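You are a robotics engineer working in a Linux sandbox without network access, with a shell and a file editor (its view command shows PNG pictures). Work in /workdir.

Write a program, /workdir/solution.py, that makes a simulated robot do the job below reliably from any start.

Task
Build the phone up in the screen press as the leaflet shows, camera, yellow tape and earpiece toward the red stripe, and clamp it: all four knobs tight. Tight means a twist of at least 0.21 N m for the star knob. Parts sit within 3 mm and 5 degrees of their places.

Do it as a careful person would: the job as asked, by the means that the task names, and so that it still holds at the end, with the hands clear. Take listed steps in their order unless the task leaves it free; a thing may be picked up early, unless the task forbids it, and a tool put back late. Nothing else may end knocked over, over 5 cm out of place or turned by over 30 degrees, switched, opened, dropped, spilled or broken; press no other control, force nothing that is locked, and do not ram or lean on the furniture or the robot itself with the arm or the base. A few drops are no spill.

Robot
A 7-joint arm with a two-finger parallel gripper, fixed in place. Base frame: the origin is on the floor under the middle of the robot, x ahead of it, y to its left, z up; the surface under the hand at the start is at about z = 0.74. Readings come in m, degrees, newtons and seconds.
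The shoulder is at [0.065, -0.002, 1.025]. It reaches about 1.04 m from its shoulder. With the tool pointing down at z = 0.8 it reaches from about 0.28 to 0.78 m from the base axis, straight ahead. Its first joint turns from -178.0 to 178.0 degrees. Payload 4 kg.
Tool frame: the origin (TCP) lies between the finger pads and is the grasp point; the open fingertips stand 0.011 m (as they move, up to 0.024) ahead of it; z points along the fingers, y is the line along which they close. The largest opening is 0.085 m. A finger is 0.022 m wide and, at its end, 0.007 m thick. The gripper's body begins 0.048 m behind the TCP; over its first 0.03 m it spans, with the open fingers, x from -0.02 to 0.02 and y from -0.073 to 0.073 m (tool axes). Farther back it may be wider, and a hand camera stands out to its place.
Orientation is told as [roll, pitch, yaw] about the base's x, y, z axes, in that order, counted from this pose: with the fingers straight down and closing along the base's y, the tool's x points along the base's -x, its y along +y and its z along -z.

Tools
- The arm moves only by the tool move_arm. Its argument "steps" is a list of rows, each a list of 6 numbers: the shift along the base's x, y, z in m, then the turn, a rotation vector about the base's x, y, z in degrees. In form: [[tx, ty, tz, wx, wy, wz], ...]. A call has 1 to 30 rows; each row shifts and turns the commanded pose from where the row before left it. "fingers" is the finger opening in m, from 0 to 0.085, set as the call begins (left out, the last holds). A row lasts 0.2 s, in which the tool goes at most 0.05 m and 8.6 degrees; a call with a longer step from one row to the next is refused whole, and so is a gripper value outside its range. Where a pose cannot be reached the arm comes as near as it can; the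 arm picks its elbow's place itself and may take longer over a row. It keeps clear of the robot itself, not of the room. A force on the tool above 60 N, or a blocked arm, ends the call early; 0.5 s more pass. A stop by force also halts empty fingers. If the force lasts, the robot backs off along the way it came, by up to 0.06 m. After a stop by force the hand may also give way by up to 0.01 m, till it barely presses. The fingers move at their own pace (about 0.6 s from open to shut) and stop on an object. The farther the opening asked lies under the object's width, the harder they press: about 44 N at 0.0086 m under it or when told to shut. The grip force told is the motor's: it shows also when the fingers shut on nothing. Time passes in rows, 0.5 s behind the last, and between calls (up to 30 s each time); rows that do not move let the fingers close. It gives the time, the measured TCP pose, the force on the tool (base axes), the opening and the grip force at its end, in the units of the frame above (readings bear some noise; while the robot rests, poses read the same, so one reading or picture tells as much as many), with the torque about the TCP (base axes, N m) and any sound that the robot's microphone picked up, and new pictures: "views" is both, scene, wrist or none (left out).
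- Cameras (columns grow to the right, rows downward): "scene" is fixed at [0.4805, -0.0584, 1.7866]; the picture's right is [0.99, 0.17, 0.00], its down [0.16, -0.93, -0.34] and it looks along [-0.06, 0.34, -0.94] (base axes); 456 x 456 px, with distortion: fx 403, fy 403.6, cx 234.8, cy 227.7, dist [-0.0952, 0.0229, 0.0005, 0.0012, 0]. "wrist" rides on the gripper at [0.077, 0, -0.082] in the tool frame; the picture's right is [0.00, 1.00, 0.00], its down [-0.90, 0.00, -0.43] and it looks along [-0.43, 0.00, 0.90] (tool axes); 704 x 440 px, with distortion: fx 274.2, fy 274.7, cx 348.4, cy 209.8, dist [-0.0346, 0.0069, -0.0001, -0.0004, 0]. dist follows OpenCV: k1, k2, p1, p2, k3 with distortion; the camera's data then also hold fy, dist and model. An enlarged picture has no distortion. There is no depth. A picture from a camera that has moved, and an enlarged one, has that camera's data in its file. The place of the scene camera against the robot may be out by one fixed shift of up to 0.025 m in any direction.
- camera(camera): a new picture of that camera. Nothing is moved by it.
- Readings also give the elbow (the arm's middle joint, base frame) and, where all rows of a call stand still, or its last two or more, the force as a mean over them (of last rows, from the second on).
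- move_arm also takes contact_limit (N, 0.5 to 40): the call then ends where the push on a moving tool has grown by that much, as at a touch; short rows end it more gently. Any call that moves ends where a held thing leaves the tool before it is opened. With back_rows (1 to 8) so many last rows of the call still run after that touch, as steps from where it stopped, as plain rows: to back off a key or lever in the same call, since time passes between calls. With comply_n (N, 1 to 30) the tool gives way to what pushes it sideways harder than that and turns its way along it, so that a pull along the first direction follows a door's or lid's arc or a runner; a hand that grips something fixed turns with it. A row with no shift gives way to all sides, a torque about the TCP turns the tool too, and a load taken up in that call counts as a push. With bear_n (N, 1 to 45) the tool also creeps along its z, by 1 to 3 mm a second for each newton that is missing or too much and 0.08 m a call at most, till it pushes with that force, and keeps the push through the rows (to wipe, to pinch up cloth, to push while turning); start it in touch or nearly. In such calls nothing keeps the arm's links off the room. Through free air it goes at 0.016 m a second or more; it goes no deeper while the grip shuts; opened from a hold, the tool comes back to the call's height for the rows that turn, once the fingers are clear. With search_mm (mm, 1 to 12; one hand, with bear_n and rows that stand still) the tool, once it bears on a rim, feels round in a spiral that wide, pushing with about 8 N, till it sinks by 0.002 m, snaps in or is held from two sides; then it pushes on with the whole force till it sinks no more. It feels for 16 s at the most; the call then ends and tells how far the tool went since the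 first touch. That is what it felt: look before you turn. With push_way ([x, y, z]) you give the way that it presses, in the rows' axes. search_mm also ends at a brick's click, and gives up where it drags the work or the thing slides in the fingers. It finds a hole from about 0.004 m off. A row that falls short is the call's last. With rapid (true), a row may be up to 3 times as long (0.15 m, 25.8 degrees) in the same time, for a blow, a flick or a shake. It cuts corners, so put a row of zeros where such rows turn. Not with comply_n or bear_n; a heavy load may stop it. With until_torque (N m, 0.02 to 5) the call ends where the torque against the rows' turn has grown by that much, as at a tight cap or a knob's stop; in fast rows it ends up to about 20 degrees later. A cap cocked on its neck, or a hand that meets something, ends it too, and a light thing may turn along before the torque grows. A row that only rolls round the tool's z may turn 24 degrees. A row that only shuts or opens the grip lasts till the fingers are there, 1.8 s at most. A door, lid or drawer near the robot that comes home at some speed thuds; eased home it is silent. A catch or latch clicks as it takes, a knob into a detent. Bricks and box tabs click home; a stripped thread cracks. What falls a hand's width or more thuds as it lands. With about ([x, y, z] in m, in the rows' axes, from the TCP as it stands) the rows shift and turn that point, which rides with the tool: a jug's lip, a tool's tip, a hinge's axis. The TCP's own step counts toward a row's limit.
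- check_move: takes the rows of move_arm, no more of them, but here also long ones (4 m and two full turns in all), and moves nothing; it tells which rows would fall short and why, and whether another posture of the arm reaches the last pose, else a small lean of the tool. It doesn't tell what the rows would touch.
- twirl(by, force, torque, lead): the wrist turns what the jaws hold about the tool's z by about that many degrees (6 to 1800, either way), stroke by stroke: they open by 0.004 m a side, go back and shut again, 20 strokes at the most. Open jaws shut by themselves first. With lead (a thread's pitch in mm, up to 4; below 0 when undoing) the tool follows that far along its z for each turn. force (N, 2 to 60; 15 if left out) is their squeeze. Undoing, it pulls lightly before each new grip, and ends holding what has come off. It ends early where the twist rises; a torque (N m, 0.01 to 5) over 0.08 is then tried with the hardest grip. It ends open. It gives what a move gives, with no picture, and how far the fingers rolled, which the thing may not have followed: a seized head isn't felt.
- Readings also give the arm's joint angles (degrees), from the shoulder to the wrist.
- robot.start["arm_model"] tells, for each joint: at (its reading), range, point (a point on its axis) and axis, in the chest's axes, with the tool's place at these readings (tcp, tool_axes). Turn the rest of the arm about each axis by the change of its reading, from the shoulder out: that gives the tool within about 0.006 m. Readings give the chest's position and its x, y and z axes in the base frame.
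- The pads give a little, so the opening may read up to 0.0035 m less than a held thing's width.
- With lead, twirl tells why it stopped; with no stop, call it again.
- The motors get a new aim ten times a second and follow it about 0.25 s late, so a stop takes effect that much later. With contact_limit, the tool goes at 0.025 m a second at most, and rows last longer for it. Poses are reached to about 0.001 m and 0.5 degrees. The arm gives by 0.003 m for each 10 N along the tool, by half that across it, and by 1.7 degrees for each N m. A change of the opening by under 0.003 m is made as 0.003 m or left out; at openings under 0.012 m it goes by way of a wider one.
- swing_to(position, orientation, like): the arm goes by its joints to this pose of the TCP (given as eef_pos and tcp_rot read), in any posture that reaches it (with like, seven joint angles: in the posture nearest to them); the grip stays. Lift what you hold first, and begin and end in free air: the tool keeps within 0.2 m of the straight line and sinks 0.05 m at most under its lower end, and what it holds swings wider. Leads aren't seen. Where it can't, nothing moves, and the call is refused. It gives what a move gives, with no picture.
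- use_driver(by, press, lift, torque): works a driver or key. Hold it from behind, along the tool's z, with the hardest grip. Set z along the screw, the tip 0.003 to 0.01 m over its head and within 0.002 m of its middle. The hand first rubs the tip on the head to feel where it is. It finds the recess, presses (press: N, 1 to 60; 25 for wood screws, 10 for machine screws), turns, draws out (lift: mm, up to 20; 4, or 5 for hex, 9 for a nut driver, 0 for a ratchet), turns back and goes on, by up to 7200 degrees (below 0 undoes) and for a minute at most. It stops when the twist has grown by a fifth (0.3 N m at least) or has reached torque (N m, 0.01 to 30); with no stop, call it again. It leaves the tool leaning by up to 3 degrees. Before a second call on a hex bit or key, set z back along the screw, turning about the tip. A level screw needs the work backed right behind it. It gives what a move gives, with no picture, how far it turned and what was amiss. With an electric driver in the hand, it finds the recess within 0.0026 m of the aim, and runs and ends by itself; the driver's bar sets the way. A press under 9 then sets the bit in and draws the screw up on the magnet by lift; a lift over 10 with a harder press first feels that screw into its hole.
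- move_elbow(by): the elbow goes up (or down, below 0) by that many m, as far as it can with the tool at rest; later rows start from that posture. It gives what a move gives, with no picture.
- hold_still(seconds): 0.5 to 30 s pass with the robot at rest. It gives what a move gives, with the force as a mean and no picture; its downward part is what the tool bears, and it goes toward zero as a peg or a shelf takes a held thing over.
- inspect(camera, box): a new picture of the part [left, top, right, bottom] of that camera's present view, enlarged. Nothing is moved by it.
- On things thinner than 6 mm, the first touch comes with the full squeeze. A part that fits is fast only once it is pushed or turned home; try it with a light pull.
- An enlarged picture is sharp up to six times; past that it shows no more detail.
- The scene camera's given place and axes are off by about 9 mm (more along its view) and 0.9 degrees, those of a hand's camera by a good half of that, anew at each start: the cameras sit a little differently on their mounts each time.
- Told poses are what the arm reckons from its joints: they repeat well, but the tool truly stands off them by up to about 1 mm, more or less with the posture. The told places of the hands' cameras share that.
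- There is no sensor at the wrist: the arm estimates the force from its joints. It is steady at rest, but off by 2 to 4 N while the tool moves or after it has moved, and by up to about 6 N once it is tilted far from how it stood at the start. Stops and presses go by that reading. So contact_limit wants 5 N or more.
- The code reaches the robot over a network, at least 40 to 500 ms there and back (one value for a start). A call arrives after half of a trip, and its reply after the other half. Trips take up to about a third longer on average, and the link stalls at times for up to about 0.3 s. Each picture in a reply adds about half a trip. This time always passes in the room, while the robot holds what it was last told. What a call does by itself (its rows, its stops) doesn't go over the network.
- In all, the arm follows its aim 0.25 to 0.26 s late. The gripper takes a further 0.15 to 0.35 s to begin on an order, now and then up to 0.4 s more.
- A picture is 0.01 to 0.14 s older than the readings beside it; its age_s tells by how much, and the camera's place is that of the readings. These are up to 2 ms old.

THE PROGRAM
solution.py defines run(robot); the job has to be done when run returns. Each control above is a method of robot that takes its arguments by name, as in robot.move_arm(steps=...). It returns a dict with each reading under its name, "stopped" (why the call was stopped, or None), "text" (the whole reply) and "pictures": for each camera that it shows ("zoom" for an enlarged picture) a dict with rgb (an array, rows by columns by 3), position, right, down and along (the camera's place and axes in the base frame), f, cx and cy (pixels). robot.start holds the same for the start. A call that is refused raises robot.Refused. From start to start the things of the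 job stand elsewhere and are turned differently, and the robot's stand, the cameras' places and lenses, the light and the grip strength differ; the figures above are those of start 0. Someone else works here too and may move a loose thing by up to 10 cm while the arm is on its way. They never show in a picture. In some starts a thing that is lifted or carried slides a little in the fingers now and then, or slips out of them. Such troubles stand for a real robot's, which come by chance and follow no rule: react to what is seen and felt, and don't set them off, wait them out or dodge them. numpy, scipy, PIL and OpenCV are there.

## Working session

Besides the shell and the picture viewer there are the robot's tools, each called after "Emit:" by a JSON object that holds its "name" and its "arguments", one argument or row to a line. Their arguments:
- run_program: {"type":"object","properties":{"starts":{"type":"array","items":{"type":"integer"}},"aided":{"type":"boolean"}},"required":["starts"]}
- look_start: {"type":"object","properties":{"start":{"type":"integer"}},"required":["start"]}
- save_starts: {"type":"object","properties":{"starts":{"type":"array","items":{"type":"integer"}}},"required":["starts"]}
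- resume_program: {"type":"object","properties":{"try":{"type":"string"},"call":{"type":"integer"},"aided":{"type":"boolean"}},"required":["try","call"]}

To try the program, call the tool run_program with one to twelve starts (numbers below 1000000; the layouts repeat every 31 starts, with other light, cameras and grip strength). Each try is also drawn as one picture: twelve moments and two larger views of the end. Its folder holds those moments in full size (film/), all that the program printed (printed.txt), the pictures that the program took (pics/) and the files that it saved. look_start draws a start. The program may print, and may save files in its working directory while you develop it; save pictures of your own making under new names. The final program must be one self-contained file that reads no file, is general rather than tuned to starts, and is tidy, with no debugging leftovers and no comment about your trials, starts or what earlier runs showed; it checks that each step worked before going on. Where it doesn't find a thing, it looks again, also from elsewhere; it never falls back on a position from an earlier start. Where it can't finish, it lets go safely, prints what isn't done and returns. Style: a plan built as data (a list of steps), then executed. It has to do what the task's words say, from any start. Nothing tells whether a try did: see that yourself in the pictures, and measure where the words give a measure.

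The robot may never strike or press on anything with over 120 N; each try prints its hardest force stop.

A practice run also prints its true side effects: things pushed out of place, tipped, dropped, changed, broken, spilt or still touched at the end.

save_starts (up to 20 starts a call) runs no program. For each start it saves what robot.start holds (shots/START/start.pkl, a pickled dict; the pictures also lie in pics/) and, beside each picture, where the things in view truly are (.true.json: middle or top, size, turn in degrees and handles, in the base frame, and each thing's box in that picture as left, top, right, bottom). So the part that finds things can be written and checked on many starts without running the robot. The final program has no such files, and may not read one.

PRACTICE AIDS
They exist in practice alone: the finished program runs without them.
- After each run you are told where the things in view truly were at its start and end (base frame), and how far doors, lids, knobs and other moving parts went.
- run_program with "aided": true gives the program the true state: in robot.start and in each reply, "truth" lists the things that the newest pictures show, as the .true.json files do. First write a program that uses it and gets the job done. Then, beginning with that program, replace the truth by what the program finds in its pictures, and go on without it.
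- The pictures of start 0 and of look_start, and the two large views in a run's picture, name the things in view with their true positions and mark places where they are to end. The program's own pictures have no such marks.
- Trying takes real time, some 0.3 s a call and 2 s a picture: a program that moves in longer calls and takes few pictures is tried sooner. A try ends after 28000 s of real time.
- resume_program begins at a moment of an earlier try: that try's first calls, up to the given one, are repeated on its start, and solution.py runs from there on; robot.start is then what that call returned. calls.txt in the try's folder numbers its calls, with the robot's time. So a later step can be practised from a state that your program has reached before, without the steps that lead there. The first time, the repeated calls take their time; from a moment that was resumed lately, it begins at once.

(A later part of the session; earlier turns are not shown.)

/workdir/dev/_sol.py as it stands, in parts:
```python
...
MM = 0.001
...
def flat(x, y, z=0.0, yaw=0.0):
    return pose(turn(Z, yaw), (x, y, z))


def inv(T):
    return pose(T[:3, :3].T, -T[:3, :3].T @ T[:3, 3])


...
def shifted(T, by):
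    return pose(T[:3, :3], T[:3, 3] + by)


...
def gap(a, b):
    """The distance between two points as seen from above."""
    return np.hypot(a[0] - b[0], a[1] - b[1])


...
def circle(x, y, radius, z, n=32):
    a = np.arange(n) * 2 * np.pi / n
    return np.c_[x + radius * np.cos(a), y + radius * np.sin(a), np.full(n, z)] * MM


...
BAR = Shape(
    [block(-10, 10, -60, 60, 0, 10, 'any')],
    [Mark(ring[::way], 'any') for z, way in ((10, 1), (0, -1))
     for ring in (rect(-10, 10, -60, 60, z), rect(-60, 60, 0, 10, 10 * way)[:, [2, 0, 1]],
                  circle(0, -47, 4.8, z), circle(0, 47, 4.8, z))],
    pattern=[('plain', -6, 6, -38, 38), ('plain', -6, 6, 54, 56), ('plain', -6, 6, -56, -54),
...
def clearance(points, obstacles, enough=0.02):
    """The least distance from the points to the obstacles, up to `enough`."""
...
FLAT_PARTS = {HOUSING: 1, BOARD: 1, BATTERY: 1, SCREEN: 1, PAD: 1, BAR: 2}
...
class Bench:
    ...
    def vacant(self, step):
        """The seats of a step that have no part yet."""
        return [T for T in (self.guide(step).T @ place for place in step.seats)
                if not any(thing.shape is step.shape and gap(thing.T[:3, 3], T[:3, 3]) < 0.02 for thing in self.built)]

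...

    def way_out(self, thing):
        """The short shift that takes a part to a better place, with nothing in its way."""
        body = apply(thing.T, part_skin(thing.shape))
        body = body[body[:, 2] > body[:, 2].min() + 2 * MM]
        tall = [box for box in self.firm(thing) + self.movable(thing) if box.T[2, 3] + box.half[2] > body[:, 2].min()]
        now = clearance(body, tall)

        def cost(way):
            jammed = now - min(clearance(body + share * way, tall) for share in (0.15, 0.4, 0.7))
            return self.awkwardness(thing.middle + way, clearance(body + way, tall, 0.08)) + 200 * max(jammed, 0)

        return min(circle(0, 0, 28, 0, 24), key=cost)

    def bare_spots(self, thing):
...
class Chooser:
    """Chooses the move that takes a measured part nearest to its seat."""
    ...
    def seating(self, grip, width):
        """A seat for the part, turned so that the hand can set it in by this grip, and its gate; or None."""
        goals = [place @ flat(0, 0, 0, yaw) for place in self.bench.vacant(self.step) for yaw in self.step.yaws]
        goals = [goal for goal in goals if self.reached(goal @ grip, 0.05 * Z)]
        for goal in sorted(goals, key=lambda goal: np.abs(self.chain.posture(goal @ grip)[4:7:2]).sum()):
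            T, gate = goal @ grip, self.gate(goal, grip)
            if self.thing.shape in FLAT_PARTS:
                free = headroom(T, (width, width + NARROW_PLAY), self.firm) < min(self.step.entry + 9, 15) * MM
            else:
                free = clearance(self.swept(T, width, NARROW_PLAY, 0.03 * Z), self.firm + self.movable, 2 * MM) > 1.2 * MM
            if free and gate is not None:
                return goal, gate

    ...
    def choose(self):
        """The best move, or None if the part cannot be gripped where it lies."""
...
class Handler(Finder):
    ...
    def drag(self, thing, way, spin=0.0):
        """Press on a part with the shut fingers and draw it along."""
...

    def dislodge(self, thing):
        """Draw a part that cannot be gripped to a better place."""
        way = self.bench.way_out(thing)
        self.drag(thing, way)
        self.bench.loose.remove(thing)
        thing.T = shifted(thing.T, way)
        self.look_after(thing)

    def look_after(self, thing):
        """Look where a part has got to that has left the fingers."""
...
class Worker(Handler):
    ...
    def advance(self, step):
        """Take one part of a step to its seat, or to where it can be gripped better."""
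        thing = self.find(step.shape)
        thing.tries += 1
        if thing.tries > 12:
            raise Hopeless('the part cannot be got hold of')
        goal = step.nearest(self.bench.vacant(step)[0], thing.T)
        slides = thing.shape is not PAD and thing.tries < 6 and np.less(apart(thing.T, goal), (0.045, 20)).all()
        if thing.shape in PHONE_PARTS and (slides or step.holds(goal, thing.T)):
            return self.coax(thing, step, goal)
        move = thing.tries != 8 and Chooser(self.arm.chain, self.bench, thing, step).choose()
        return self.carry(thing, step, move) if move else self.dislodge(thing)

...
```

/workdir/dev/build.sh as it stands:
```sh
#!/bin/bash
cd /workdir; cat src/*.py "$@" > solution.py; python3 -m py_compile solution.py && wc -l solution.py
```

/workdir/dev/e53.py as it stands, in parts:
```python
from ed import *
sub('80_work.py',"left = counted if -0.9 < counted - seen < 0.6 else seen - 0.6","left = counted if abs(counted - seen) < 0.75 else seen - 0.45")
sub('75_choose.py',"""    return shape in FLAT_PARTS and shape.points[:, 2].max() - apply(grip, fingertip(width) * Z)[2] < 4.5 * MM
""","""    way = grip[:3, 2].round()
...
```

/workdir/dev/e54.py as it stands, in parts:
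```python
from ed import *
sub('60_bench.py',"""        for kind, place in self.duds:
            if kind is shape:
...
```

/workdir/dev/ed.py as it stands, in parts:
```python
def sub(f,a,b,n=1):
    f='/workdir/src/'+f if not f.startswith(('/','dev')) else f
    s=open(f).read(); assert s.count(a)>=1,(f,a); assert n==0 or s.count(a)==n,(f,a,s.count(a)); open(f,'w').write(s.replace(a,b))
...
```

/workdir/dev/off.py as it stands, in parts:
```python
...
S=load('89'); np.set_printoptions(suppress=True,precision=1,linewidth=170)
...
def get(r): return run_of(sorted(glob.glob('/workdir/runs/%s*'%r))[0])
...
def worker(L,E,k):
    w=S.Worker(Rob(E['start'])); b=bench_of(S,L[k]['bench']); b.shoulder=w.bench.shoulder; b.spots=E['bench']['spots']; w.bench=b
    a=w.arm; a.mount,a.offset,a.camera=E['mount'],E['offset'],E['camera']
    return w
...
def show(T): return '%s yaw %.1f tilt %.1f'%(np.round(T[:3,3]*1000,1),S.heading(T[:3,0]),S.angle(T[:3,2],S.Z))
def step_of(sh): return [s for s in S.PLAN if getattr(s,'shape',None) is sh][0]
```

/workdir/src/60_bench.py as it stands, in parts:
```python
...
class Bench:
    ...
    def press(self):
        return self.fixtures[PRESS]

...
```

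```bash
cd /workdir && cat src/58_plan.py src/70_find.py src/90_run.py src/00_head.py && cat dev/o27.py && cat dev/off.py && cat dev/t12.py dev/seed.py dev/t4.py
```

```text
# ---------------------------------------------------------------- the job

ANY_YAW, LEAD = tuple(range(0, 360, 30)), 1.25


@dataclass(eq=False)
class Surveying:
    """The press, the other fixtures and the parts are found."""
    name: str
    tries: int


@dataclass(eq=False)
class Fitting:
    """A step of the leaflet: parts of one shape, and their seats on the press.

    `entry`: how high (mm) over its seat a part first meets anything.
    `margin`: how far (mm) beside its seat it still finds its way in.
    `thread`: how much (mm) of that way it is screwed.
    `push`: the force (N) that takes it down.
    `yaws`: the turns about z that leave it the same.
    `lean`: how far the hand may lean while it sets the part in.
    `guide`: the thing whose edges show where the seat is.
    """
    name: str
    shape: Shape
    seats: list
    entry: float
    margin: float = 1.4
    thread: float = 0.0
    push: float = 6.0
    yaws: tuple = (0,)
    lean: float = 16.0
    guide: Shape = PRESS

    def nearest(self, goal, T):
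        """A seat, turned as near to pose T as leaves the part the same."""
        way = (inv(goal) @ T)[:3, 0]
        yaws = [heading(way)] if self.yaws is ANY_YAW else self.yaws
        return goal @ flat(0, 0, 0, max(yaws, key=lambda yaw: turn(Z, yaw)[:, 0] @ way))

    def holds(self, goal, T):
        """Whether a part at pose T sits in a seat."""
        off = (apply(T, self.shape.points) - apply(self.nearest(goal, T), self.shape.points)) / MM
        return np.hypot(*off.T[:2]).max() < 3 and off[:, 2].max() < 2.2 + 0.6 * self.thread


@dataclass(eq=False)
class Clamping:
    """The knobs are turned crosswise, round by round, till all hold against the round's torque (N m).

    Within `gap` mm of its spacer a knob gets only `turn` degrees a round, so that the bars stay level.
    The later rounds ask for less, since the pads of a weak hand slip on a knob that is well tight.
    """
    name: str
    knobs: Fitting
    gap: float
    turn: float
    torques: tuple


def seat(x, y, z, yaw=0):
    return flat(x * MM, y * MM, z * MM, yaw)


KNOBS = Fitting('star knobs', KNOB, [seat(x, y, 40.1) for x, y in STUDS], 7.4, thread=6.4, push=4, yaws=ANY_YAW, lean=1)
PLAN = [
    Surveying('survey', tries=3),
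    Fitting('corner stops', STOP, [seat(x, y, 0, 90 * k) for k, (x, y) in enumerate(HOLES)], 9.5, push=10, lean=23),
    Fitting('housing', HOUSING, [seat(0, 0, 0)], 13.5),
    Fitting('logic board', BOARD, [seat(39.6, 0, 2.2)], 5.8, margin=0.8, guide=HOUSING),
    Fitting('battery', BATTERY, [seat(-12.95, 0, 2.2)], 5.8, margin=0.8, guide=HOUSING),
    Fitting('screen', SCREEN, [seat(0, 0, 8)], 5.5),
    Fitting('pressure pad', PAD, [seat(0, 0, 11.3)], 2.2, yaws=(0, 180)),
    Fitting('clamp bars', BAR, [seat(x, 0, 20.1) for x in (-32, 32)], 27.4, yaws=(0, 180)),
    Fitting('spacers', SPACER, [seat(x, y, 30.1) for x, y in STUDS], 17.4, yaws=ANY_YAW, lean=23),
    KNOBS,
    Clamping('clamp', KNOBS, gap=0.65, turn=70, torques=(0.4,) * 4 + (0.31,) * 3 + (0.26,) * 10)]


class Finder(Scout):
    """Finds a part and measures how it lies."""

    def close_up(self, thing, border=0.006):
        if thing.shape in SMALL_PARTS:
            return self.arm.zoom(thing.middle + rect(-22, 22, -22, 22, 0), 0)
        return self.arm.zoom(apply(thing.T, thing.shape.points), border)

    def find(self, shape):
        """A loose part of this shape, measured."""
        bench, sweeps = self.bench, [0.52, 0.64, 0.42]
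        while True:
            things = [thing for thing in bench.loose if thing.shape is shape]
            if things:
                thing = min(things, key=lambda each: each.doubt + 0.3 * each.tries + gap(each.middle, self.arm.T[:3, 3]) / 4)
                if self.examine(thing):
                    return thing
            elif sweeps:
                views = self.sweep(sweeps.pop(0))
                bench.find_parts(views)
                if shape in SMALL_PARTS:
                    bench.find_strays(shape, views)
            else:
                raise Hopeless('the part is nowhere in sight')

    def examine(self, thing):
        """Measure a part, or else strike it off the list; tells whether it is there."""
        try:
            if self.examine_small(thing) if thing.shape in SMALL_PARTS else self.examine_flat(thing):
                return True
        except Blocked as trouble:
            print(f'looking for a part: {trouble}')
        if thing in self.bench.loose:
            self.bench.loose.remove(thing)
            self.bench.duds.append((thing.shape, thing.middle))
        return False

    def examine_small(self, thing):
        """Measure a small part and its close neighbours; tells whether it is there."""
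        bench, views = self.bench, {thing: []}
        for count in range(1, 5):
            self.look_at(thing.middle, (0.17, 0.21), views[thing])
            if count == 1:
                bench.refresh([self.arm.picture()], thing.middle)
                if thing not in bench.loose:
                    return False
                views.update({other: [] for other in bench.loose if other.rough and gap(other.middle, thing.middle) < 0.05})
            for each in views:
                views[each].append(self.close_up(each))
            if count > 1 and self.identify(thing, views[thing], 0.06 if count < 4 else 0):
                for other in list(views)[1:]:
                    self.identify(other, views[other], 0.03)
                return True
        return False

    def identify(self, thing, views, lead):
        """Set a small part's pose from its pictures, if they leave no doubt of it."""
        bench, shape = self.bench, thing.shape
        result, ahead = recognise(shape, views, thing.middle, bench.ground, bench.bodies(thing))
        if result.score < 0.6 or ahead < lead:
            return False
        T, rest = result.T, rest_of(shape, result.T)[0]
        if apart(T, rest)[1] < 5:
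            foot = lowest(shape, rest)
            rest = shifted(rest, Z * np.clip(bench.ground(foot) - foot[2], -1.5 * MM, 1.5 * MM))
            T = fit(shape, rest, views, (1, 0.5), belief(rest, (2, 2, 0.03), (0.05, 0.05, 5)), bench.bodies(thing), 0.5).T
        thing.T, thing.measured = canonical(shape, T), True
        return True

    def examine_flat(self, thing):
        """Look for a flat part where its colours show, where it was last, and around there; tells whether it is seen."""
        bench, last = self.bench, thing.T
        self.look_at(thing.middle, (0.22, 0.26))
        found = bench.find_flat(thing.shape, *bench.chart([self.arm.picture()], thing.middle, 0.19), thing)
        places = [(last, 0.04)] + [(shifted(last, bench.press[:3, :3] @ way), 0.04) for way in circle(0, 0, 52, 0, 6)]
        if found:
            places.insert(thing.measured, (found.T, 0.02))
        for number, (place, border) in enumerate(places):
            thing.T, views = place, []
            for count in range(1, 5 if number < 2 else 4):
                if number or count > 1:
                    self.look_at(thing.middle, (0.19, 0.23), views)
                views.append(self.close_up(thing, border))
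                T = self.place_flat(thing, views, 0.7 if count < 3 else 0.55) if count > 1 else None
                if T is not None:
                    thing.T, thing.measured = self.laid(thing.shape, T, views, bench.bodies(thing)), True
                    return True
        thing.T = last
        return False

    def place_flat(self, thing, views, needed):
        """A flat part's pose in its pictures, or None. It lies level as a rule, but may have fallen askew."""
        bench, shape, others, firm = self.bench, thing.shape, self.bench.bodies(thing), self.bench.firm(thing)
        twins = [other.middle for other in bench.built + bench.loose if other.shape is shape and other is not thing]

        def guess(height, yaw):
            return flat(*thing.middle[:2], bench.level + height * MM, yaw_of(thing.T) + yaw)

        def worth(result):
            taken = any(np.linalg.norm(apply(result.T, shape.middle) - twin) < 8 * MM for twin in twins)
            return 0 if taken or clearance(apply(result.T, part_skin(shape)), firm) < -4.5 * MM else result.trust

        starts = [guess(height, yaw) for height in (REST_HEIGHT, WOOD_HEIGHT, 0) for yaw in (0, 180)]
        fits = [locate(shape, T, views, 8, belief(T, (6, 6, 3), (3, 3, 6)), others, (-3, 0, 3))
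                for T in starts + [thing.T] * thing.measured]
        levels = [(bench.ground(thing.middle + way) - bench.level) / MM for way in circle(0, 0, 40, 0, 8)]
        for lie in lies(shape):
            if max(map(worth, fits)) < 0.72:
                askew = product(np.arange(min(levels), max(levels) + 25, 8), range(-24, 25, 3))
                fits += hunt(shape, [guess(height, yaw) @ lie for height, yaw in askew], views, 30, others)
        best = max(fits, key=worth)
        return best.T if worth(best) > needed else None

    def laid(self, shape, T, views, others):
        """A flat part's pose, made level and set on its support where it is close to that."""
        level = min((self.bench.level + height * MM for height in (REST_HEIGHT, WOOD_HEIGHT, 0)),
                    key=lambda z: abs(z - T[2, 3]))
        if angle(T[:3, 2], Z) > 2 or abs(level - T[2, 3]) > 1.5 * MM:
            return T
        T = flat(*T[:2, 3], level, heading(T[:3, 0]))
        return fit(shape, T, views, (1, 0.5), belief(T, (2, 2, 0.03), (0.02, 0.02, 3)), others, 0.5).T


def run(robot):
    worker, steps = Worker(robot), list(PLAN)
    try:
        while steps:
            worker.do(steps[0])
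            print('done:', steps.pop(0).name)
    except (Trouble, robot.Refused) as trouble:
        print(f'stopped: {trouble}')
        print('not done:', ', '.join(step.name for step in steps))
    worker.retire()
"""Build the phone up in the screen press and clamp it.

The job is a list of steps (PLAN). Every step finds its part with the hand camera, fits a
model of it to the pictures, grips it, measures how it sits in the fingers, sets it in and
looks at the result. Lengths are in metres and angles in degrees; shapes are given in mm.
"""
from collections import Counter
from dataclasses import dataclass, field, replace
from functools import lru_cache, reduce
from itertools import product

import cv2
import numpy as np
from scipy.optimize import least_squares
from scipy.spatial import ConvexHull
from scipy.spatial.transform import Rotation

MM = 0.001
X, Y, Z = np.eye(3)
TABLE_LEVEL, REACH = 0.74, 0.98


class Trouble(Exception):
    """A step did not work out."""


class Slip(Trouble):
    """The part has left the fingers."""


class Blocked(Trouble):
    """The arm cannot get to a place."""


class Hopeless(Trouble):
    """Trying again would not help."""


import sys; sys.path.insert(0,'dev')
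from off import *
L,E=get('061'); MM=1e-3
for k in (19,23,31):
    w=worker(L,E,k); b=w.bench; th=min((t for t in b.loose if t.shape is S.BAR),key=lambda t:t.T[2,3]); T0=th.T
    print(k,show(S.inv(b.press)@T0),'rack',show(S.inv(b.press)@b.fixtures[S.RACK]),[(nm(t.shape),S.apply(S.inv(b.press),t.middle)[:2]*1e3) for t in b.loose if S.gap(t.middle,th.middle)<.13 and t is not th])
    body=S.apply(T0,S.part_skin(S.BAR)); body=body[body[:,2]>body[:,2].min()+2*MM]
    tall=[x for x in b.firm(th)+b.movable(th) if x.T[2,3]+x.half[2]>body[:,2].min()]; now=S.clearance(body,tall)
    for r in (28,8):
      for way in S.circle(0,0,r,0,12)@b.press[:3,:3].T:
        jam=now-min(S.clearance(body+s*way,tall) for s in (.15,.4,.7)); end=S.clearance(body+way,tall,.08)
        if end<-1*MM: continue
        th.T=S.shifted(T0,way); t=time.time(); m=S.Chooser(w.arm.chain,b,th,step_of(S.BAR)).choose()
        print('  ',b.press[:3,:3].T@way*1e3,'now %.1f jam %.1f end %.1f awk %.2f'%(now*1e3,jam*1e3,end*1e3,b.awkwardness(th.middle,end)),m and (m.play,S.apply(m.grip,S.fingertip(m.width)*S.Z)*1e3),'%.1fs'%(time.time()-t))
import sys,time; sys.path.insert(0,'/workdir/dev')
from viz import *
S=load('89'); np.set_printoptions(suppress=True,precision=1,linewidth=170)
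nm=lambda sh:[n for n in dir(S) if getattr(S,n) is sh][0]
def get(r): return run_of(sorted(glob.glob('/workdir/runs/%s*'%r))[0])
class Rob:
    def __init__(s,start): s.start=start
def worker(L,E,k):
    w=S.Worker(Rob(E['start'])); b=bench_of(S,L[k]['bench']); b.shoulder=w.bench.shoulder; b.spots=E['bench']['spots']; w.bench=b
    a=w.arm; a.mount,a.offset,a.camera=E['mount'],E['offset'],E['camera']
    return w
def at_call(w,E,c):
    o=[r for r in E['reads'] if r[0]<=c][-1][3]; w.arm.note(dict(o,stopped=None)); w.arm.aim=w.arm.T
def show(T): return '%s yaw %.1f tilt %.1f'%(np.round(T[:3,3]*1000,1),S.heading(T[:3,0]),S.angle(T[:3,2],S.Z))
def step_of(sh): return [s for s in S.PLAN if getattr(s,'shape',None) is sh][0]

# stress: the harness drops bars on the way
RNG=np.random.default_rng(SEED); DROPS=[0]
_bring=Worker.bring
def bring(self,move):
    r=RNG; sh=self.held.shape; arm=self.arm
    if sh is BAR and DROPS[0]<NDROP and r.random()<0.8:
        DROPS[0]+=1; u=r.uniform(0.15,1.0)
        G=move.gate@inv(self.held.T); home=apply(self.bench.fixtures[RACK],[-0.082,0.05,0.06]); way=unit((G[:3,3]-home)*[1,1,0])
        T=pose(G[:3,:3],home+(G[:3,3]-home)*u); T=nudged(T,np.r_[r.normal(0,0.008,2),0,0,0,np.radians(r.normal(0,20)*(1-u*.7))])
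        T=nudged(T,np.r_[0,0,0,T[:3,1]*np.radians(r.normal(0,6))+T[:3,0]*np.radians(r.normal(0,4))])
        pts=self.hull(); obs=self.bench.firm()+self.bench.movable()
        while min(clearance(apply(shifted(T,way*k),pts),obs) for k in (-.03,-.015,0,.015,.03))<0.012: T=shifted(T,0.004*Z)
        if arm.chain.posture(T) is None: return _bring(self,move)
        self.travel(shifted(T,-0.03*way))
        print('STRESS drop #%d'%CALLS[0],'u %.2f'%u,show(inv(self.bench.press)@T@self.held.T))
        arm.rows([np.r_[way*0.02,0,0,0].tolist()]*3,fingers=self.held.width+0.006); arm.rows([REST],fingers=0.011)
        raise Slip('stress')
    return _bring(self,move)
Worker.bring=bring
_ef=Worker.examine_flat
def examine_flat(self,thing):
    n=len(LOG); ok=_ef(self,thing); self.arm.picture()
    tr=[t for t in self.arm.robot.truth or [] if 'bar' in t['name']]
    LOG[n]['case']=dict(last=len(LOG)-2,ok=ok,T=thing.T,truth=tr)
    print('   EST',ok,thing.middle*1e3,'TRUE',[(np.array(t['centre'])*1e3,t.get('yaw')) for t in tr]); return ok
Worker.examine_flat=examine_flat
def run(robot):
    w=resumed(robot); t0=_time.time()
    try:
        w.do(replace(PLAN[7])); print('DONE')
    except Exception:
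        import traceback; print('CRASH',traceback.format_exc()[-600:])
    finally:
        save(bench=dump_bench(w.bench),mount=w.arm.mount,offset=w.arm.offset,camera=w.arm.camera); print('t',w.arm.reading['t'],'real',_time.time()-t0); print('\n'*3000)
SEED,NDROP=1,8


_run=run
_W=Worker.__init__
def _init(self,robot):
    _W(self,robot); W[0]=self
Worker.__init__=_init
def run(robot):
    t0=_time.time()
    try:
        _run(Spy(robot))
    except Exception:
        import traceback; print('CRASH',traceback.format_exc())
    finally:
        w=W[0]
        print('t',w.arm.reading['t'],'real',_time.time()-t0,'cpu',_time.process_time())
        save(bench=dump_bench(w.bench),mount=w.arm.mount,offset=w.arm.offset,camera=w.arm.camera)
        print('\n'*3000)
```

```bash
cd /workdir/dev && cat > e60.py <<'EOF'
from ed import *
sub('60_bench','''    def way_out(self, thing):
        """The short shift that takes a part to a better place, with nothing in its way."""''','''    def ways_out(self, thing):
        """A few shifts with nothing in their way, those first that take a part to a better place."""''')
sub('60_bench','''        return min(circle(0, 0, 28, 0, 24), key=cost)
''','''        ways = sorted(circle(0, 0, 28, 0, 24), key=cost)[:3] + sorted(circle(0, 0, 8, 0, 12), key=cost)
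        return [way for way in ways if clearance(body + way, tall) > min(now, 0) - 1 * MM] or ways
''')
sub('80_work','''    def dislodge(self, thing):
        """Draw a part that cannot be gripped to a better place."""
        way = self.bench.way_out(thing)
        self.drag(thing, way)
        self.bench.loose.remove(thing)
        thing.T = shifted(thing.T, way)
        self.look_after(thing)
''','''    def dislodge(self, thing, step):
        """Draw a part that cannot be gripped to a better place; a flat part to one where it can."""
        bench, ways = self.bench, self.bench.ways_out(thing)
        bench.loose.remove(thing)
        helpful = (way for way in ways if thing.shape in FLAT_PARTS
                   and Chooser(self.arm.chain, bench, replace(thing, T=shifted(thing.T, way)), step).choose())
        way = next(helpful, ways[0])
        bench.loose.append(thing)
        self.drag(thing, way)
        bench.loose.remove(thing)
        thing.T = shifted(thing.T, way)
        self.look_after(thing)
''')
sub('80_work','self.dislodge(thing)','self.dislodge(thing, step)')
sub('75_choose','''        """A seat for the part, turned so that the hand can set it in by this grip, and its gate; or None."""
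        goals = [place @ flat(0, 0, 0, yaw) for place in self.bench.vacant(self.step) for yaw in self.step.yaws]
''','''        """A seat for the part, turned so that the hand can set it in by this grip, and its gate; or None.

        The far bar goes in first, so that the other need not be carried over it.
        """
        places = self.bench.vacant(self.step)
        if self.thing.shape is BAR:
            places = [max(places, key=lambda place: gap(place[:3, 3], self.thing.middle))]
        goals = [place @ flat(0, 0, 0, yaw) for place in places for yaw in self.step.yaws]
''')
EOF
cat ed.py; python3 e60.py; grep -n "way_out\|dislodge" ../src/*.py rec.py t*.py
```

```text
def sub(f,a,b,n=1):
    f='/workdir/src/'+f if not f.startswith(('/','dev')) else f
    s=open(f).read(); assert s.count(a)>=1,(f,a); assert n==0 or s.count(a)==n,(f,a,s.count(a)); open(f,'w').write(s.replace(a,b))
def between(f,a,b,new):
    f='/workdir/src/'+f if not f.startswith(('/','dev')) else f
    s=open(f).read(); assert s.count(a)==1,(f,a,s.count(a)); i=s.index(a); j=s.index(b,i+1) if b else len(s); open(f,'w').write(s[:i]+new+s[j:])
../src/60_bench.py:214:    def way_out(self, thing):
../src/80_work.py:142:    def dislodge(self, thing):
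../src/80_work.py:144:        way = self.bench.way_out(thing)
../src/80_work.py:335:        return self.carry(thing, step, move) if move else self.dislodge(thing)
rec.py:63:_wrap(Worker,'coax',lambda s,a,r,p:''); _wrap(Worker,'dislodge',lambda s,a,r,p:''); _wrap(Worker,'put_back',lambda s,a,r,p:''); _wrap(Worker,'look_after',lambda s,a,r,p:'')
t10.py:5:        step=PLAN[1]; th=w.find(STOP); print('move',Chooser(w.arm.chain,w.bench,th,step).choose() is not None,'way',w.bench.way_out(th)*1e3)
t10.py:6:        w.dislodge(th); w.do(step); print('DONE')Traceback (most recent call last):
  File "/workdir/dev/e60.py", line 2, in <module>
    sub('60_bench','''    def way_out(self, thing):
    ~~~^^^^^^^^^^^^^^^^^^^^^^^^^^^^^^^^^^^^^^^^^^^^
            """The short shift that takes a part to a better place, with nothing in its way."""''','''    def ways_out(self, thing):
            ^^^^^^^^^^^^^^^^^^^^^^^^^^^^^^^^^^^^^^^^^^^^^^^^^^^^^^^^^^^^^^^^^^^^^^^^^^^^^^^^^^^^^^^^^^^^^^^^^^^^^^^^^^^^^^^^^^^^^^^^
            """A few shifts with nothing in their way, those first that take a part to a better place."""''')
            ^^^^^^^^^^^^^^^^^^^^^^^^^^^^^^^^^^^^^^^^^^^^^^^^^^^^^^^^^^^^^^^^^^^^^^^^^^^^^^^^^^^^^^^^^^^^^^^^^
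  File "/workdir/dev/ed.py", line 3, in sub
    s=open(f).read(); assert s.count(a)>=1,(f,a); assert n==0 or s.count(a)==n,(f,a,s.count(a)); open(f,'w').write(s.replace(a,b))
      ~~~~^^^
FileNotFoundError: [Errno 2] No such file or directory: '/workdir/src/60_bench'
```

```bash
cd /workdir/dev && python3 - <<'EOF'
import re
s=open('e60.py').read()
s=s.replace("'60_bench'","'60_bench.py'").replace("'80_work'","'80_work.py'").replace("'75_choose'","'75_choose.py'")
a=s.index("        bench, ways = self.bench, self.bench.ways_out(thing)"); b=s.index("        self.look_after(thing)\n''')",a)
s=s[:a]+'''        start, ways = thing.T, self.bench.ways_out(thing)

        def frees(way):
            thing.T = shifted(start, way)
            return Chooser(self.arm.chain, self.bench, thing, step).choose()

        way = next(filter(frees, ways if thing.shape in FLAT_PARTS else ()), ways[0])
        thing.T = start
        self.drag(thing, way)
        self.bench.loose.remove(thing)
        thing.T = shifted(start, way)
'''+s[b:]
open('e60.py','w').write(s)
EOF
python3 e60.py; cd ..; cat > dev/o28.py <<'EOF'
import sys; sys.path.insert(0,'dev')
from off import *
L,E=get('061'); MM=1e-3
for k in (19,23,31):
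    w=worker(L,E,k); b=w.bench; th=min((t for t in b.loose if t.shape is S.BAR),key=lambda t:t.T[2,3]); T0=th.T
    w.drag=lambda t,way: print('drag',b.press[:3,:3].T@way*1e3); w.look_after=lambda t:None
    t=time.time(); print(k,show(S.inv(b.press)@T0),len(b.ways_out(th))); w.dislodge(th,step_of(S.BAR)); print('%.1fs'%(time.time()-t))
EOF
python3 dev/o28.py
```

```text
19 [131.7  11.4 -18. ] yaw -177.9 tilt 0.0 5
drag [-2.1 -7.7  0. ]
6.9s
23 [132.5 -13.2 -18. ] yaw 2.2 tilt 0.0 9
drag [-2.1  7.7  0. ]
8.3s
31 [132.9  -8.3 -18. ] yaw 2.2 tilt 0.0 9
drag [-2.1  7.7  0. ]
3.1s
```

```bash
cd /workdir && echo "SEED,NDROP=2,8" > dev/seed.py && dev/build.sh dev/rec.py dev/_state.py dev/seed.py dev/t12.py
```

```text
2593 solution.py
```

Emit:
{"name": "resume_program", "arguments": {
  "try": "059_start17",
  "call": 528,
  "aided": true
}}

```text
start 17: the program ran to its end; ended at 2035 s after 612 calls; force stops 0; side effects: none; picture: runs/062_start17/film.png
truly, at the start (base frame, m): gold phone housing middle [0.104, 0.428, 0.76], turned -44.0 degrees; blue logic board middle [0.019, 0.551, 0.758], turned -44.0 degrees; flat phone battery middle [0.095, 0.63, 0.758], turned -44.0 degrees; new phone screen middle [0.166, 0.493, 0.758], turned -44.0 degrees; orange pressure pad middle [0.229, 0.558, 0.76], turned -44.0 degrees; blue corner stop middle [0.338, 0.485, 0.751], turned -80.0 degrees; blue corner stop middle [0.239, 0.282, 0.751], turned -113.0 degrees; blue corner stop middle [0.479, 0.094, 0.754], turned -78.0 degrees; blue corner stop middle [0.614, -0.032, 0.746], turned -144.0 degrees; clamp bar middle [0.482, 0.26, 0.761], turned -45.0 degrees; clamp bar middle [0.522, 0.221, 0.761], turned -45.0 degrees; yellow spacer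 middle [0.206, 0.349, 0.745], turned -83.0 degrees; yellow spacer middle [0.662, -0.009, 0.745], turned -18.0 degrees; yellow spacer middle [0.647, 0.278, 0.745], turned 58.0 degrees; yellow spacer middle [0.483, 0.332, 0.745], turned 137.0 degrees; star knob middle [0.453, 0.448, 0.75], turned -46.0 degrees
truly, at the end (base frame, m): gold phone housing middle [0.333, 0.36, 0.762], turned -45.0 degrees; new phone screen middle [0.332, 0.361, 0.768], turned -45.0 degrees; orange pressure pad middle [0.332, 0.36, 0.774], turned 135.0 degrees; blue corner stop middle [0.355, 0.297, 0.76], turned -135.0 degrees; blue corner stop middle [0.309, 0.424, 0.76], turned 45.0 degrees; blue corner stop middle [0.395, 0.337, 0.76], turned -45.0 degrees; blue corner stop middle [0.269, 0.384, 0.761], turned 134.0 degrees; clamp bar middle [0.309, 0.384, 0.783], turned 135.0 degrees; clamp bar middle [0.355, 0.338, 0.783], turned 135.0 degrees; yellow spacer middle [0.206, 0.349, 0.745], turned -83.0 degrees; yellow spacer middle [0.662, -0.009, 0.745], turned -18.0 degrees; yellow spacer middle [0.647, 0.278, 0.745], turned 58.0 degrees; yellow spacer middle [0.489, 0.415, 0.745], turned 162.0 degrees; star knob middle [0.453, 0.448, 0.75], turned -46.0 degrees; star knob middle [0.728, 0.237, 0.75], turned -34.0 degrees; star knob middle [0.295, 0.203, 0.75], turned -108.0 degrees
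```

```bash
cd /workdir && grep -v '^$' runs/062_start17/printed.txt | cut -c1-200 | head -150
```

```text
 examine_flat #536 p2 BAR True [483.  260.3 756.6] yaw -45.0 tilt 0.0 0.95
   EST True [482.95 260.29 761.61] TRUE [(array([482., 260., 761.]), -45.0), (array([522., 221., 761.]), -45.0)]
 choose #537 p3 w20+12 0>0 seat
 regard #548 p5 0.93 [0.25 0.1  0.   0.   0.03 0.  ]
 pick #550 p5 op 20.0 grip 28
STRESS drop #551 u 0.40 [122.1   7.3  38.1] yaw 25.7 tilt 7.0
 let_go #553 [92.7  2.8 38.7] yaw 25.5 tilt 6.9 F [ 1.2 -0.5 -1.6]
 look_after #556 p5 
clamp bars: stress; trying again
 examine_flat #565 p8 BAR True [432.9 278.9 740.6] yaw 140.9 tilt 0.0 0.96
   EST True [432.93 278.86 745.61] TRUE [(array([432., 279., 745.]), 141.0), (array([522., 220., 761.]), -45.0)]
 choose #566 p9 w20+6 0>0 seat
 regard #577 p11 0.90 [ 0.26  0.15  0.   -0.    0.01  0.2 ]
 pick #579 p11 op 20.0 grip 31
STRESS drop #580 u 0.38 [107.8  14.5  36. ] yaw 175.5 tilt 3.7
 let_go #582 [78.  12.2 36.2] yaw 175.6 tilt 3.8 F [ 1.1 -3.1 -0.6]
 look_after #585 p11 
clamp bars: stress; trying again
 examine_flat #594 p14 BAR True [435.4 285.1 743. ] yaw 132.5 tilt 15.4 0.97
   EST True [436.3  284.08 747.77] TRUE [(array([436., 284., 748.]), 133.0), (array([522., 221., 761.]), -45.0)]
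 choose #595 p15 w20+4 15>0 seat
   #603 move_arm {'contact_limit': 5} -> stopped in row 7: the force on the tool changed by as much as was asked; the commanded pose now lies on the row's line, as far along as the tool got [440.9 279
 regard #607 p17 0.96 [-0.04  0.14 -0.   -0.   -0.02 -0.08]
 pick #609 p17 op 20.0 grip 28
STRESS drop #611 u 0.69 [47.8  7.7 65.1] yaw 1.2 tilt 6.3
 let_go #613 [18.2  3.4 64.9] yaw 1.1 tilt 6.2 F [ 1.2 -1.2 -0.8]
 look_after #616 p17 
clamp bars: stress; trying again
 examine_flat #637 p24 BAR True [374.9 329.3 778.5] yaw -44.1 tilt 0.2 0.46
   EST True [374.85 329.32 783.49] TRUE [(array([374., 329., 783.]), -44.0), (array([522., 221., 761.]), -45.0)]
 choose #638 p25 w20+12 0>0 seat
 regard #649 p27 0.88 [ 0.4   0.13 -0.   -0.    0.02 -0.09]
 pick #651 p27 op 20.0 grip 27
STRESS drop #653 u 0.91 [ 0.6  5.5 73.8] yaw 5.0 tilt 14.0
 let_go #655 [-29.3   1.1  74. ] yaw 5.0 tilt 14.0 F [ 0.1 -2.3 -0.1]
 sight #660 p28 0.92 [ 0.06  0.08 -0.15] [-0.  0. -0.]
 sight #666 p30 0.95 [-0.22 -0.02 -0.1 ] [-0. -0.  0.]
 measure #667 p31 0.12 high 0.9 [-0.5  -3.81  0.18] [-0.6  1.   0.1]
 sight #670 p32 0.91 [-0.28 -0.04 -0.05] [ 0. -0. -0.]
 measure #671 p33 0.09 high 1.3 [-1.48 -0.02  0.8 ] [0.4 0.5 0.1]
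 sight #674 p34 0.88 [-0.08  0.28  0.05] [-0. -0. -0.]
 measure #675 p35 0.09 high 1.1 [-1.63  0.01  0.37] [ 0.6  0.5 -0. ]
 inspect #675 p35 None
 look_after #675 p35 
clamp bars: the part does not sit in its seat; trying again
 examine_flat #694 p42 BAR True [341.9 360.3 788.8] yaw -8.6 tilt 89.9 0.13
   EST True [345.11 356.42 788.78] TRUE [(array([345., 356., 788.]), 26.0), (array([522., 221., 761.]), -45.0)]
 choose #695 p43 w10+12 0>51 down [580.6  96.8 770.5] yaw -94.5 tilt 140.1
 regard #706 p45 0.89 [-0.11  0.21 -0.    0.01  0.01  0.11]
 pick #708 p45 op 9.9 grip 36
 regard #713 p46 0.67 [-0.   -0.31 -0.   -0.02 -0.01  0.07]
 let_go #715 [361.8 -11.1  12.3] yaw -49.3 tilt 140.0 F [-3.4 -1.2  1.7]
 examine_flat #727 p49 BAR True [579.1  86.1 758.3] yaw 79.0 tilt 89.9 0.95
   EST True [579.05  91.07 758.26] TRUE [(array([578.,  91., 758.]), -93.0), (array([522., 221., 761.]), -45.0)]
 choose #728 p50 w10+12 15>53 down [580.6  97.  762.3] yaw 85.8 tilt 37.5
 regard #739 p52 0.86 [ 0.2   0.06 -0.05  0.03 -0.    0.13]
 pick #741 p52 op 9.9 grip 36
 regard #746 p53 0.75 [-0.72 -0.08  0.03  0.02 -0.01  0.2 ]
 let_go #748 [361.5 -10.8   3.8] yaw 130.7 tilt 37.4 F [ 1.   0.8 -1. ]
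 examine_flat #761 p56 BAR True [582.  100.6 757.9] yaw 91.1 tilt 88.2 0.21
   EST True [582.12 105.61 758.08] TRUE [(array([582., 105., 758.]), -137.0), (array([522., 221., 761.]), -45.0)]
 choose #762 p57 w10+12 15>50 down [580.6  96.6 784. ] yaw -37.5 tilt 137.0
 regard #773 p59 0.87 [ 0.03 -0.01 -0.01  0.01 -0.02  0.07]
 pick #775 p59 op 9.9 grip 35
 regard #780 p60 SLID 0.80 [ -1.66   0.13   2.22  -0.31 -11.74   0.4 ]
   #782 move_arm {'contact_limit': 5} -> stopped in row 11: the force on the tool changed by as much as was asked; the commanded pose now lies on the row's line, as far along as the tool got [565.  11
 let_go #782 [361.8 -11.4  27.7] yaw 7.1 tilt 137.5 F [-3.4 -0.2  0.4]
 examine_flat #794 p63 BAR True [589.4  98.7 758.2] yaw 139.1 tilt 88.6 0.56
   EST True [585.6  101.95 758.29] TRUE [(array([586., 102., 758.]), -47.0), (array([522., 221., 761.]), -45.0)]
 choose #795 p64 w10+12 15>52 down [580.6  96.8 775.4] yaw 141.3 tilt 40.8
 regard #806 p66 0.82 [-0.69  0.07  0.19  0.05  0.02  0.18]
 pick #808 p66 op 9.9 grip 36
 regard #813 p67 SLID 0.83 [-0.97 -0.08  1.45  0.19 -2.98  0.27]
 let_go #815 [361.7 -10.8  16.9] yaw -173.5 tilt 40.9 F [-0.3 -1.4  0.3]
 examine_flat #827 p70 BAR True [580.7  96.8 748.6] yaw 133.6 tilt 0.0 0.95
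   EST True [580.74  96.84 753.61] TRUE [(array([580.,  97., 753.]), -46.0), (array([522., 221., 761.]), -45.0)]
 choose #828 p71 w20+12 0>0 seat
 regard #839 p73 0.94 [ 0.06  0.09  0.    0.    0.03 -0.04]
 pick #841 p73 op 20.0 grip 28
STRESS drop #844 u 0.24 [154.1  33.6  28.3] yaw -162.0 tilt 4.4
 let_go #846 [124.3  29.5  27.9] yaw -162.0 tilt 4.3 F [ 2.2 -2.5  0.7]
 look_after #849 p73 
clamp bars: stress; trying again
 examine_flat #858 p76 BAR True [447.7 290.5 740.6] yaw -47.0 tilt 0.0 0.95
   EST True [447.65 290.53 745.61] TRUE [(array([447., 290., 745.]), -47.0), (array([522., 221., 761.]), -45.0)]
 choose #859 p77 none
 choose #859 p77 none
 choose #859 p77 none
 choose #859 p77 none
 choose #859 p77 none
 choose #859 p77 none
 choose #859 p77 none
 choose #859 p77 none
 choose #859 p77 none
 choose #859 p77 w20+4 0>0 seat
   #864 move_arm {'contact_limit': 5} -> stopped in row 9: the force on the tool changed by as much as was asked; the commanded pose now lies on the row's line, as far along as the tool got [447.  290
   #865 move_arm {'bear_n': 6} -> None [451.7 296.7 773.9] F [-2.0, -3.4, 6.1] M [-0.12, -0.23, -0.12] op 0.0  
 look_after #866 p77 
 dislodge #866 p77 
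 examine_flat #875 p80 BAR True [452.7 296.2 740.6] yaw 133.0 tilt 0.0 0.95
   EST True [452.71 296.24 745.61] TRUE [(array([452., 296., 745.]), -47.0), (array([522., 221., 761.]), -45.0)]
 choose #876 p81 w20+4 0>0 seat
 regard #888 p83 0.89 [ 0.44  0.15 -0.   -0.    0.03 -0.12]
 pick #890 p83 op 20.0 grip 28
STRESS drop #891 u 0.59 [75.8 19.7 60.3] yaw 175.1 tilt 7.4
 let_go #893 [46.5 13.2 60.7] yaw 175.1 tilt 7.2 F [ 2.2 -1.8 -0.2]
 look_after #896 p83 
clamp bars: stress; trying again
 examine_flat #905 p86 BAR True [437.2 286.3 743.1] yaw -49.2 tilt 15.8 0.19
   EST True [438.09 285.23 747.89] TRUE [(array([438., 285., 748.]), 131.0), (array([522., 221., 761.]), -45.0)]
 choose #906 p87 w20+6 16>0 seat
 regard #917 p89 0.92 [ 0.71  0.21 -0.    0.01 -0.    0.04]
 pick #919 p89 op 20.0 grip 28
 regard #924 p90 0.96 [ 0.14 -0.01  0.    0.   -0.01 -0.06]
 sight #925 p91 0.97 [-0.05  0.05 -0.16] [-0.  0. -0.]
 settle #926 p91 0.29
 regard #927 p92 0.95 [-0.02  0.02 -0.    0.   -0.    0.  ]
 sight #928 p93 0.96 [-0.01  0.33 -0.18] [-0.   0.  -0.1]
 lower #941 p93 short 0.0 lag [-0.08  0.34  1.58] F [0.4 1.  1.2]
 regard #943 p94 0.94 [ 0.03 -0.04 -0.    0.    0.02  0.  ]
 let_go #943 [-32.5   0.1  20.1] yaw 0.2 tilt 0.1 F [0.6 0.9 1.4]
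 sight #948 p95 0.94 [-0.05 -0.14 -0.08] [-0.  0. -0.]
 sight #954 p97 0.98 [-0.52  0.07 -0.05] [ 0. -0.  0.]
 measure #955 p98 0.86 high 0.3 [-0.63  0.29 -0.01] [-0.2  0.6  0.2]
 inspect #955 p98 True
 examine_flat #962 p101 BAR True [522.3 220.6 756.6] yaw 135.0 tilt 0.0 0.93
   EST True [522.31 220.56 761.61] TRUE [(array([310., 384., 783.]), 135.0), (array([522., 221., 761.]), -45.0)]
 choose #963 p102 w20+12 0>0 seat
 regard #974 p104 0.90 [-0.02  0.21  0.    0.    0.01 -0.02]
 pick #976 p104 op 20.0 grip 29
STRESS drop #977 u 0.74 [84.2  8.5 69.9] yaw 12.4 tilt 12.1
 let_go #979 [54.6  2.4 70.2] yaw 12.2 tilt 12.0 F [ 1.2 -0.9 -1.2]
 look_after #982 p104 
clamp bars: stress; trying again
 examine_flat #991 p107 BAR True [434.3 283.2 754.3] yaw 4.3 tilt 7.4 0.91
   EST True [434.82 282.74 759.26] TRUE [(array([310., 384., 783.]), 135.0), (array([435., 283., 759.]), 4.0)]
 choose #992 p108 w20+12 7>0 seat
 regard #1003 p110 0.90 [-0.22  0.2  -0.02 -0.01 -0.01  0.15]
 pick #1005 p110 op 20.0 grip 28
STRESS drop #1006 u 0.54 [103.7  25.9  44.5] yaw 1.6 tilt 11.2
 let_go #1008 [74.1 19.9 44.6] yaw 1.8 tilt 11.5 F [ 0.9 -0.6 -0.9]
 look_after #1011 p110 
clamp bars: stress; trying again
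 examine_flat #1020 p113 BAR True [446.2 280.4 750.2] yaw -56.5 tilt 89.6 0.45
   EST True [449.6  276.72 750.24] TRUE [(array([310., 384., 783.]), 135.0), (array([449., 277., 750.]), -49.0)]
 choose #1021 p114 w10+12 0>51 down [580.7 116.9 770.5] yaw -92.4 tilt 140.1
 regard #1032 p116 0.84 [ 0.17  0.29 -0.   -0.   -0.01 -0.01]
 pick #1034 p116 op 9.9 grip 36
 regard #1039 p117 0.81 [-0.1  -0.45 -0.02 -0.03  0.01  0.16]
 let_go #1041 [347.6   2.8  11.9] yaw -47.3 tilt 140.3 F [-3.9  0.6 -1.5]
```

```bash
cd /workdir && grep -v '^$' runs/062_start17/printed.txt | cut -c1-170 | tail -n +151 | grep -v "regard\|sight\|pick #" ; cat src/55_grips.py; grep -n "BAR" src/45_recognise.py src/30_models.py; sed -n '/^def settle_on\|^def set_downs/,/^$/p' src/45_recognise.py
```

```text
 examine_flat #1054 p120 BAR True [580.6 106.8 758.4] yaw -100.6 tilt 90.1 0.19
   EST True [580.34 111.79 758.35] TRUE [(array([310., 384., 783.]), 135.0), (array([580., 112., 758.]), 89.0)]
 choose #1055 p121 w10+12 15>53 down [580.7 117.  762.3] yaw 87.9 tilt 37.5
 let_go #1075 [347.6   3.    3.4] yaw 133.0 tilt 37.5 F [ 2.4 -1.3 -1.4]
 examine_flat #1088 p127 BAR True [580.3 118.4 748.6] yaw -86.0 tilt 0.0 0.91
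   EST True [580.28 118.41 753.61] TRUE [(array([310., 384., 783.]), 135.0), (array([580., 118., 753.]), 94.0)]
 choose #1089 p128 w20+12 0>0 seat
 settle #1108 p132 0.39
 settle #1111 p134 0.46
 lower #1126 p136 short 0.2 lag [0.3  0.2  1.75] F [1.2 1.3 0. ]
 let_go #1128 [31.7  0.3 20.1] yaw 0.1 tilt 0.1 F [1.2 1.4 0.3]
 measure #1140 p141 0.90 high -0.1 [-0.74  0.15 -0.38] [-0.1  1.   0. ]
 inspect #1140 p141 True
DONE
t 2033.9 real 568.7038164138794
# ---------------------------------------------------------------- how the parts can be held

@dataclass
class Grips:
    """Poses of the tool in a part's frame, the part's width at each and how weak a hold that is."""
    poses: np.ndarray
    widths: np.ndarray
    weakness: np.ndarray

    def __add__(self, other):
        return Grips(*(np.concatenate(pair) for pair in zip(vars(self).values(), vars(other).values())))

    def __getitem__(self, some):
        return Grips(self.poses[some], self.widths[some], self.weakness[some])

    def leans(self, up):
        """How far the tool leans with this direction of the part up."""
        return np.degrees(np.arccos(np.clip(-self.poses[:, :3, 2] @ up, -1, 1)))

    def lowest(self, up, play):
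        """The level of the fingertips' lowest corner along this direction, shut or opened by `play`."""
        x, y, z, origin = np.abs(self.poses[:, :3, 0] @ up), np.abs(self.poses[:, :3, 1] @ up), \
            self.poses[:, :3, 2] @ up, self.poses[:, :3, 3] @ up
        return np.minimum(*(origin + z * fingertip(opening) - x * 11 * MM - y * (opening / 2 + 7.5 * MM)
                            for opening in (self.widths, self.widths + play)))


def grips_at(axis, way, points, width, weakness):
    """The grips that close along `axis`, point along `way` and have the fingertips at the points (mm)."""
    poses = [pose(R, point * MM - way * fingertip(width * MM))
             for R in (np.column_stack([np.cross(y, way), y, way]) for y in (axis, -axis)) for point in points]
    return Grips(np.array(poses).reshape(-1, 4, 4), np.full(len(poses), width * MM), np.tile(weakness, 2))


def slanted_grips(axis, width, corner, across, along, weakness=0.0):
    """Grips from all sides on a patch (mm) that both pads can press."""
    spots = np.array(corner) + [a * np.array(across) + b * np.array(along)
                                for a, b in product(np.linspace(0, 1, 7), np.linspace(0, 1, 13))]
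    axis, middle, grips = unit(axis), spots.mean(0), []
    depth, aside = np.array(list(product(np.arange(-1, 10), (0, -3, 3, -6, 6)))).T[:, :, None]
    for way in (turn(axis, spin) @ (-Z if abs(axis[2]) < 0.5 else X) for spin in range(0, 360, 5)):
        side = np.cross(axis, way)
        share = (((spots - middle) @ way < depth - 1) & (np.abs((spots - middle) @ side - aside) < 10.5)).mean(1)
        scant = np.maximum(4 - depth[:, 0] + ((spots - middle) @ way).min(), 0)
        cost = weakness + 6 * (1 - share) ** 2 + 1.5 * scant + np.abs(aside[:, 0]) / 8 + np.abs(depth[:, 0] - 7) / 10
        grips.append(grips_at(axis, way, (middle + depth * way + aside * side)[share > 0.3], width, cost[share > 0.3]))
    return sum(grips[1:], grips[0])


def edge_grips(axis, width, length, top, deepest=-6.5, middle=0.0, weakness=0.0):
    """Grips from above on two edges (mm) of a flat part. The deeper, the farther it can slide and still be held."""
    spots = [(aside, tips) for aside in (0, 6, -6, 14, -14, 26, -26, 40, -40) for tips in np.arange(top - 1.5, deepest - 0.1, -0.5)
             if abs(aside) < length / 2 - 6]
    points = np.array([(middle + aside) * np.abs(np.cross(axis, Z)) + tips * Z for aside, tips in spots])
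    cost = np.array([weakness + abs(aside) / 10 + abs(top - tips - 11.5) / 2 for aside, tips in spots])
    some = [grips_at(axis, turn(axis, lean) @ -Z, points, width, cost + abs(lean) / 5) for lean in (0, -15, 15)]
    return sum(some[1:], some[0])


@lru_cache(maxsize=None)
def grips_of(shape):
    if shape is STOP:
        return (slanted_grips(Y, 21, (-6, 4.5, 0), (9, 0, 0), (0, 0, 12))
                + slanted_grips(X, 21, (4.5, -6, 0), (0, 9, 0), (0, 0, 12))
                + slanted_grips((1, -1, 0), 29.7, (4.5, 4.5, 0), (0, 0, 0), (0, 0, 12), 0.5)
                + slanted_grips(Z, 23, (-1.8, -1.8, 2), (3.6, 0, 0), (0, 3.6, 0), 6))
    if shape is SPACER:
        return sum((slanted_grips(turn(Z, spin) @ X, 19, (0, 0, 0), (0, 0, 0), (0, 0, 10))
                    for spin in range(0, 180, 15)), slanted_grips(Z, 10, (-6, -6, 5), (12, 0, 0), (0, 12, 0), 1))
    if shape is KNOB:
        some = [slanted_grips(turn(Z, spin) @ X, 28.5, (0, 0, 9), (0, 0, 0), (0, 0, 10.5)) for spin in range(0, 180, 30)]
        return sum(some[1:], some[0])
    if shape is BOARD:
        return (edge_grips(X, 36.8, 50, 1.2) + edge_grips(Y, 50, 36.8, 1.2, weakness=0.5)
                + edge_grips(Y, 44, 23, 3.9, 1.7, -5))
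    if shape is BATTERY:
        return edge_grips(X, 56.4, 50, 4.5) + edge_grips(Y, 50, 56.4, 4.5, weakness=0.5)
    if shape is BAR:
        upright, sides = edge_grips(X, 10, 120, 20, 2), [pose(turn(Y, 90 * k), (-0.01 * k, 0, 0.005)) for k in (1, -1)]
        return sum((replace(upright, poses=side @ upright.poses) for side in sides), edge_grips(X, 20, 120, 10))
    half_x, half_y, top = shape.points.max(0) / MM
    return edge_grips(Y, 2 * half_y, 2 * half_x, top)


src/45_recognise.py:14:    BAR: [((0, 0, 1), 0), ((0, 0, -1), 0), ((1, 0, 0), 1)]}
src/45_recognise.py:15:CENTRES = {STOP: (2.1, 2.1, 5.8), KNOB: (0, 0, 12), SPACER: (0, 0, 5), BAR: (0, 0, 5)}
src/45_recognise.py:119:    turns = [turn(Y, roll) for roll in (0, 90, 45, -45)] if shape is BAR else [turn(Z, 0), turn(Z, 180)]
src/30_models.py:88:BAR = Shape(
def set_downs(shape):
    """Directions to have up as a part is let go.
```

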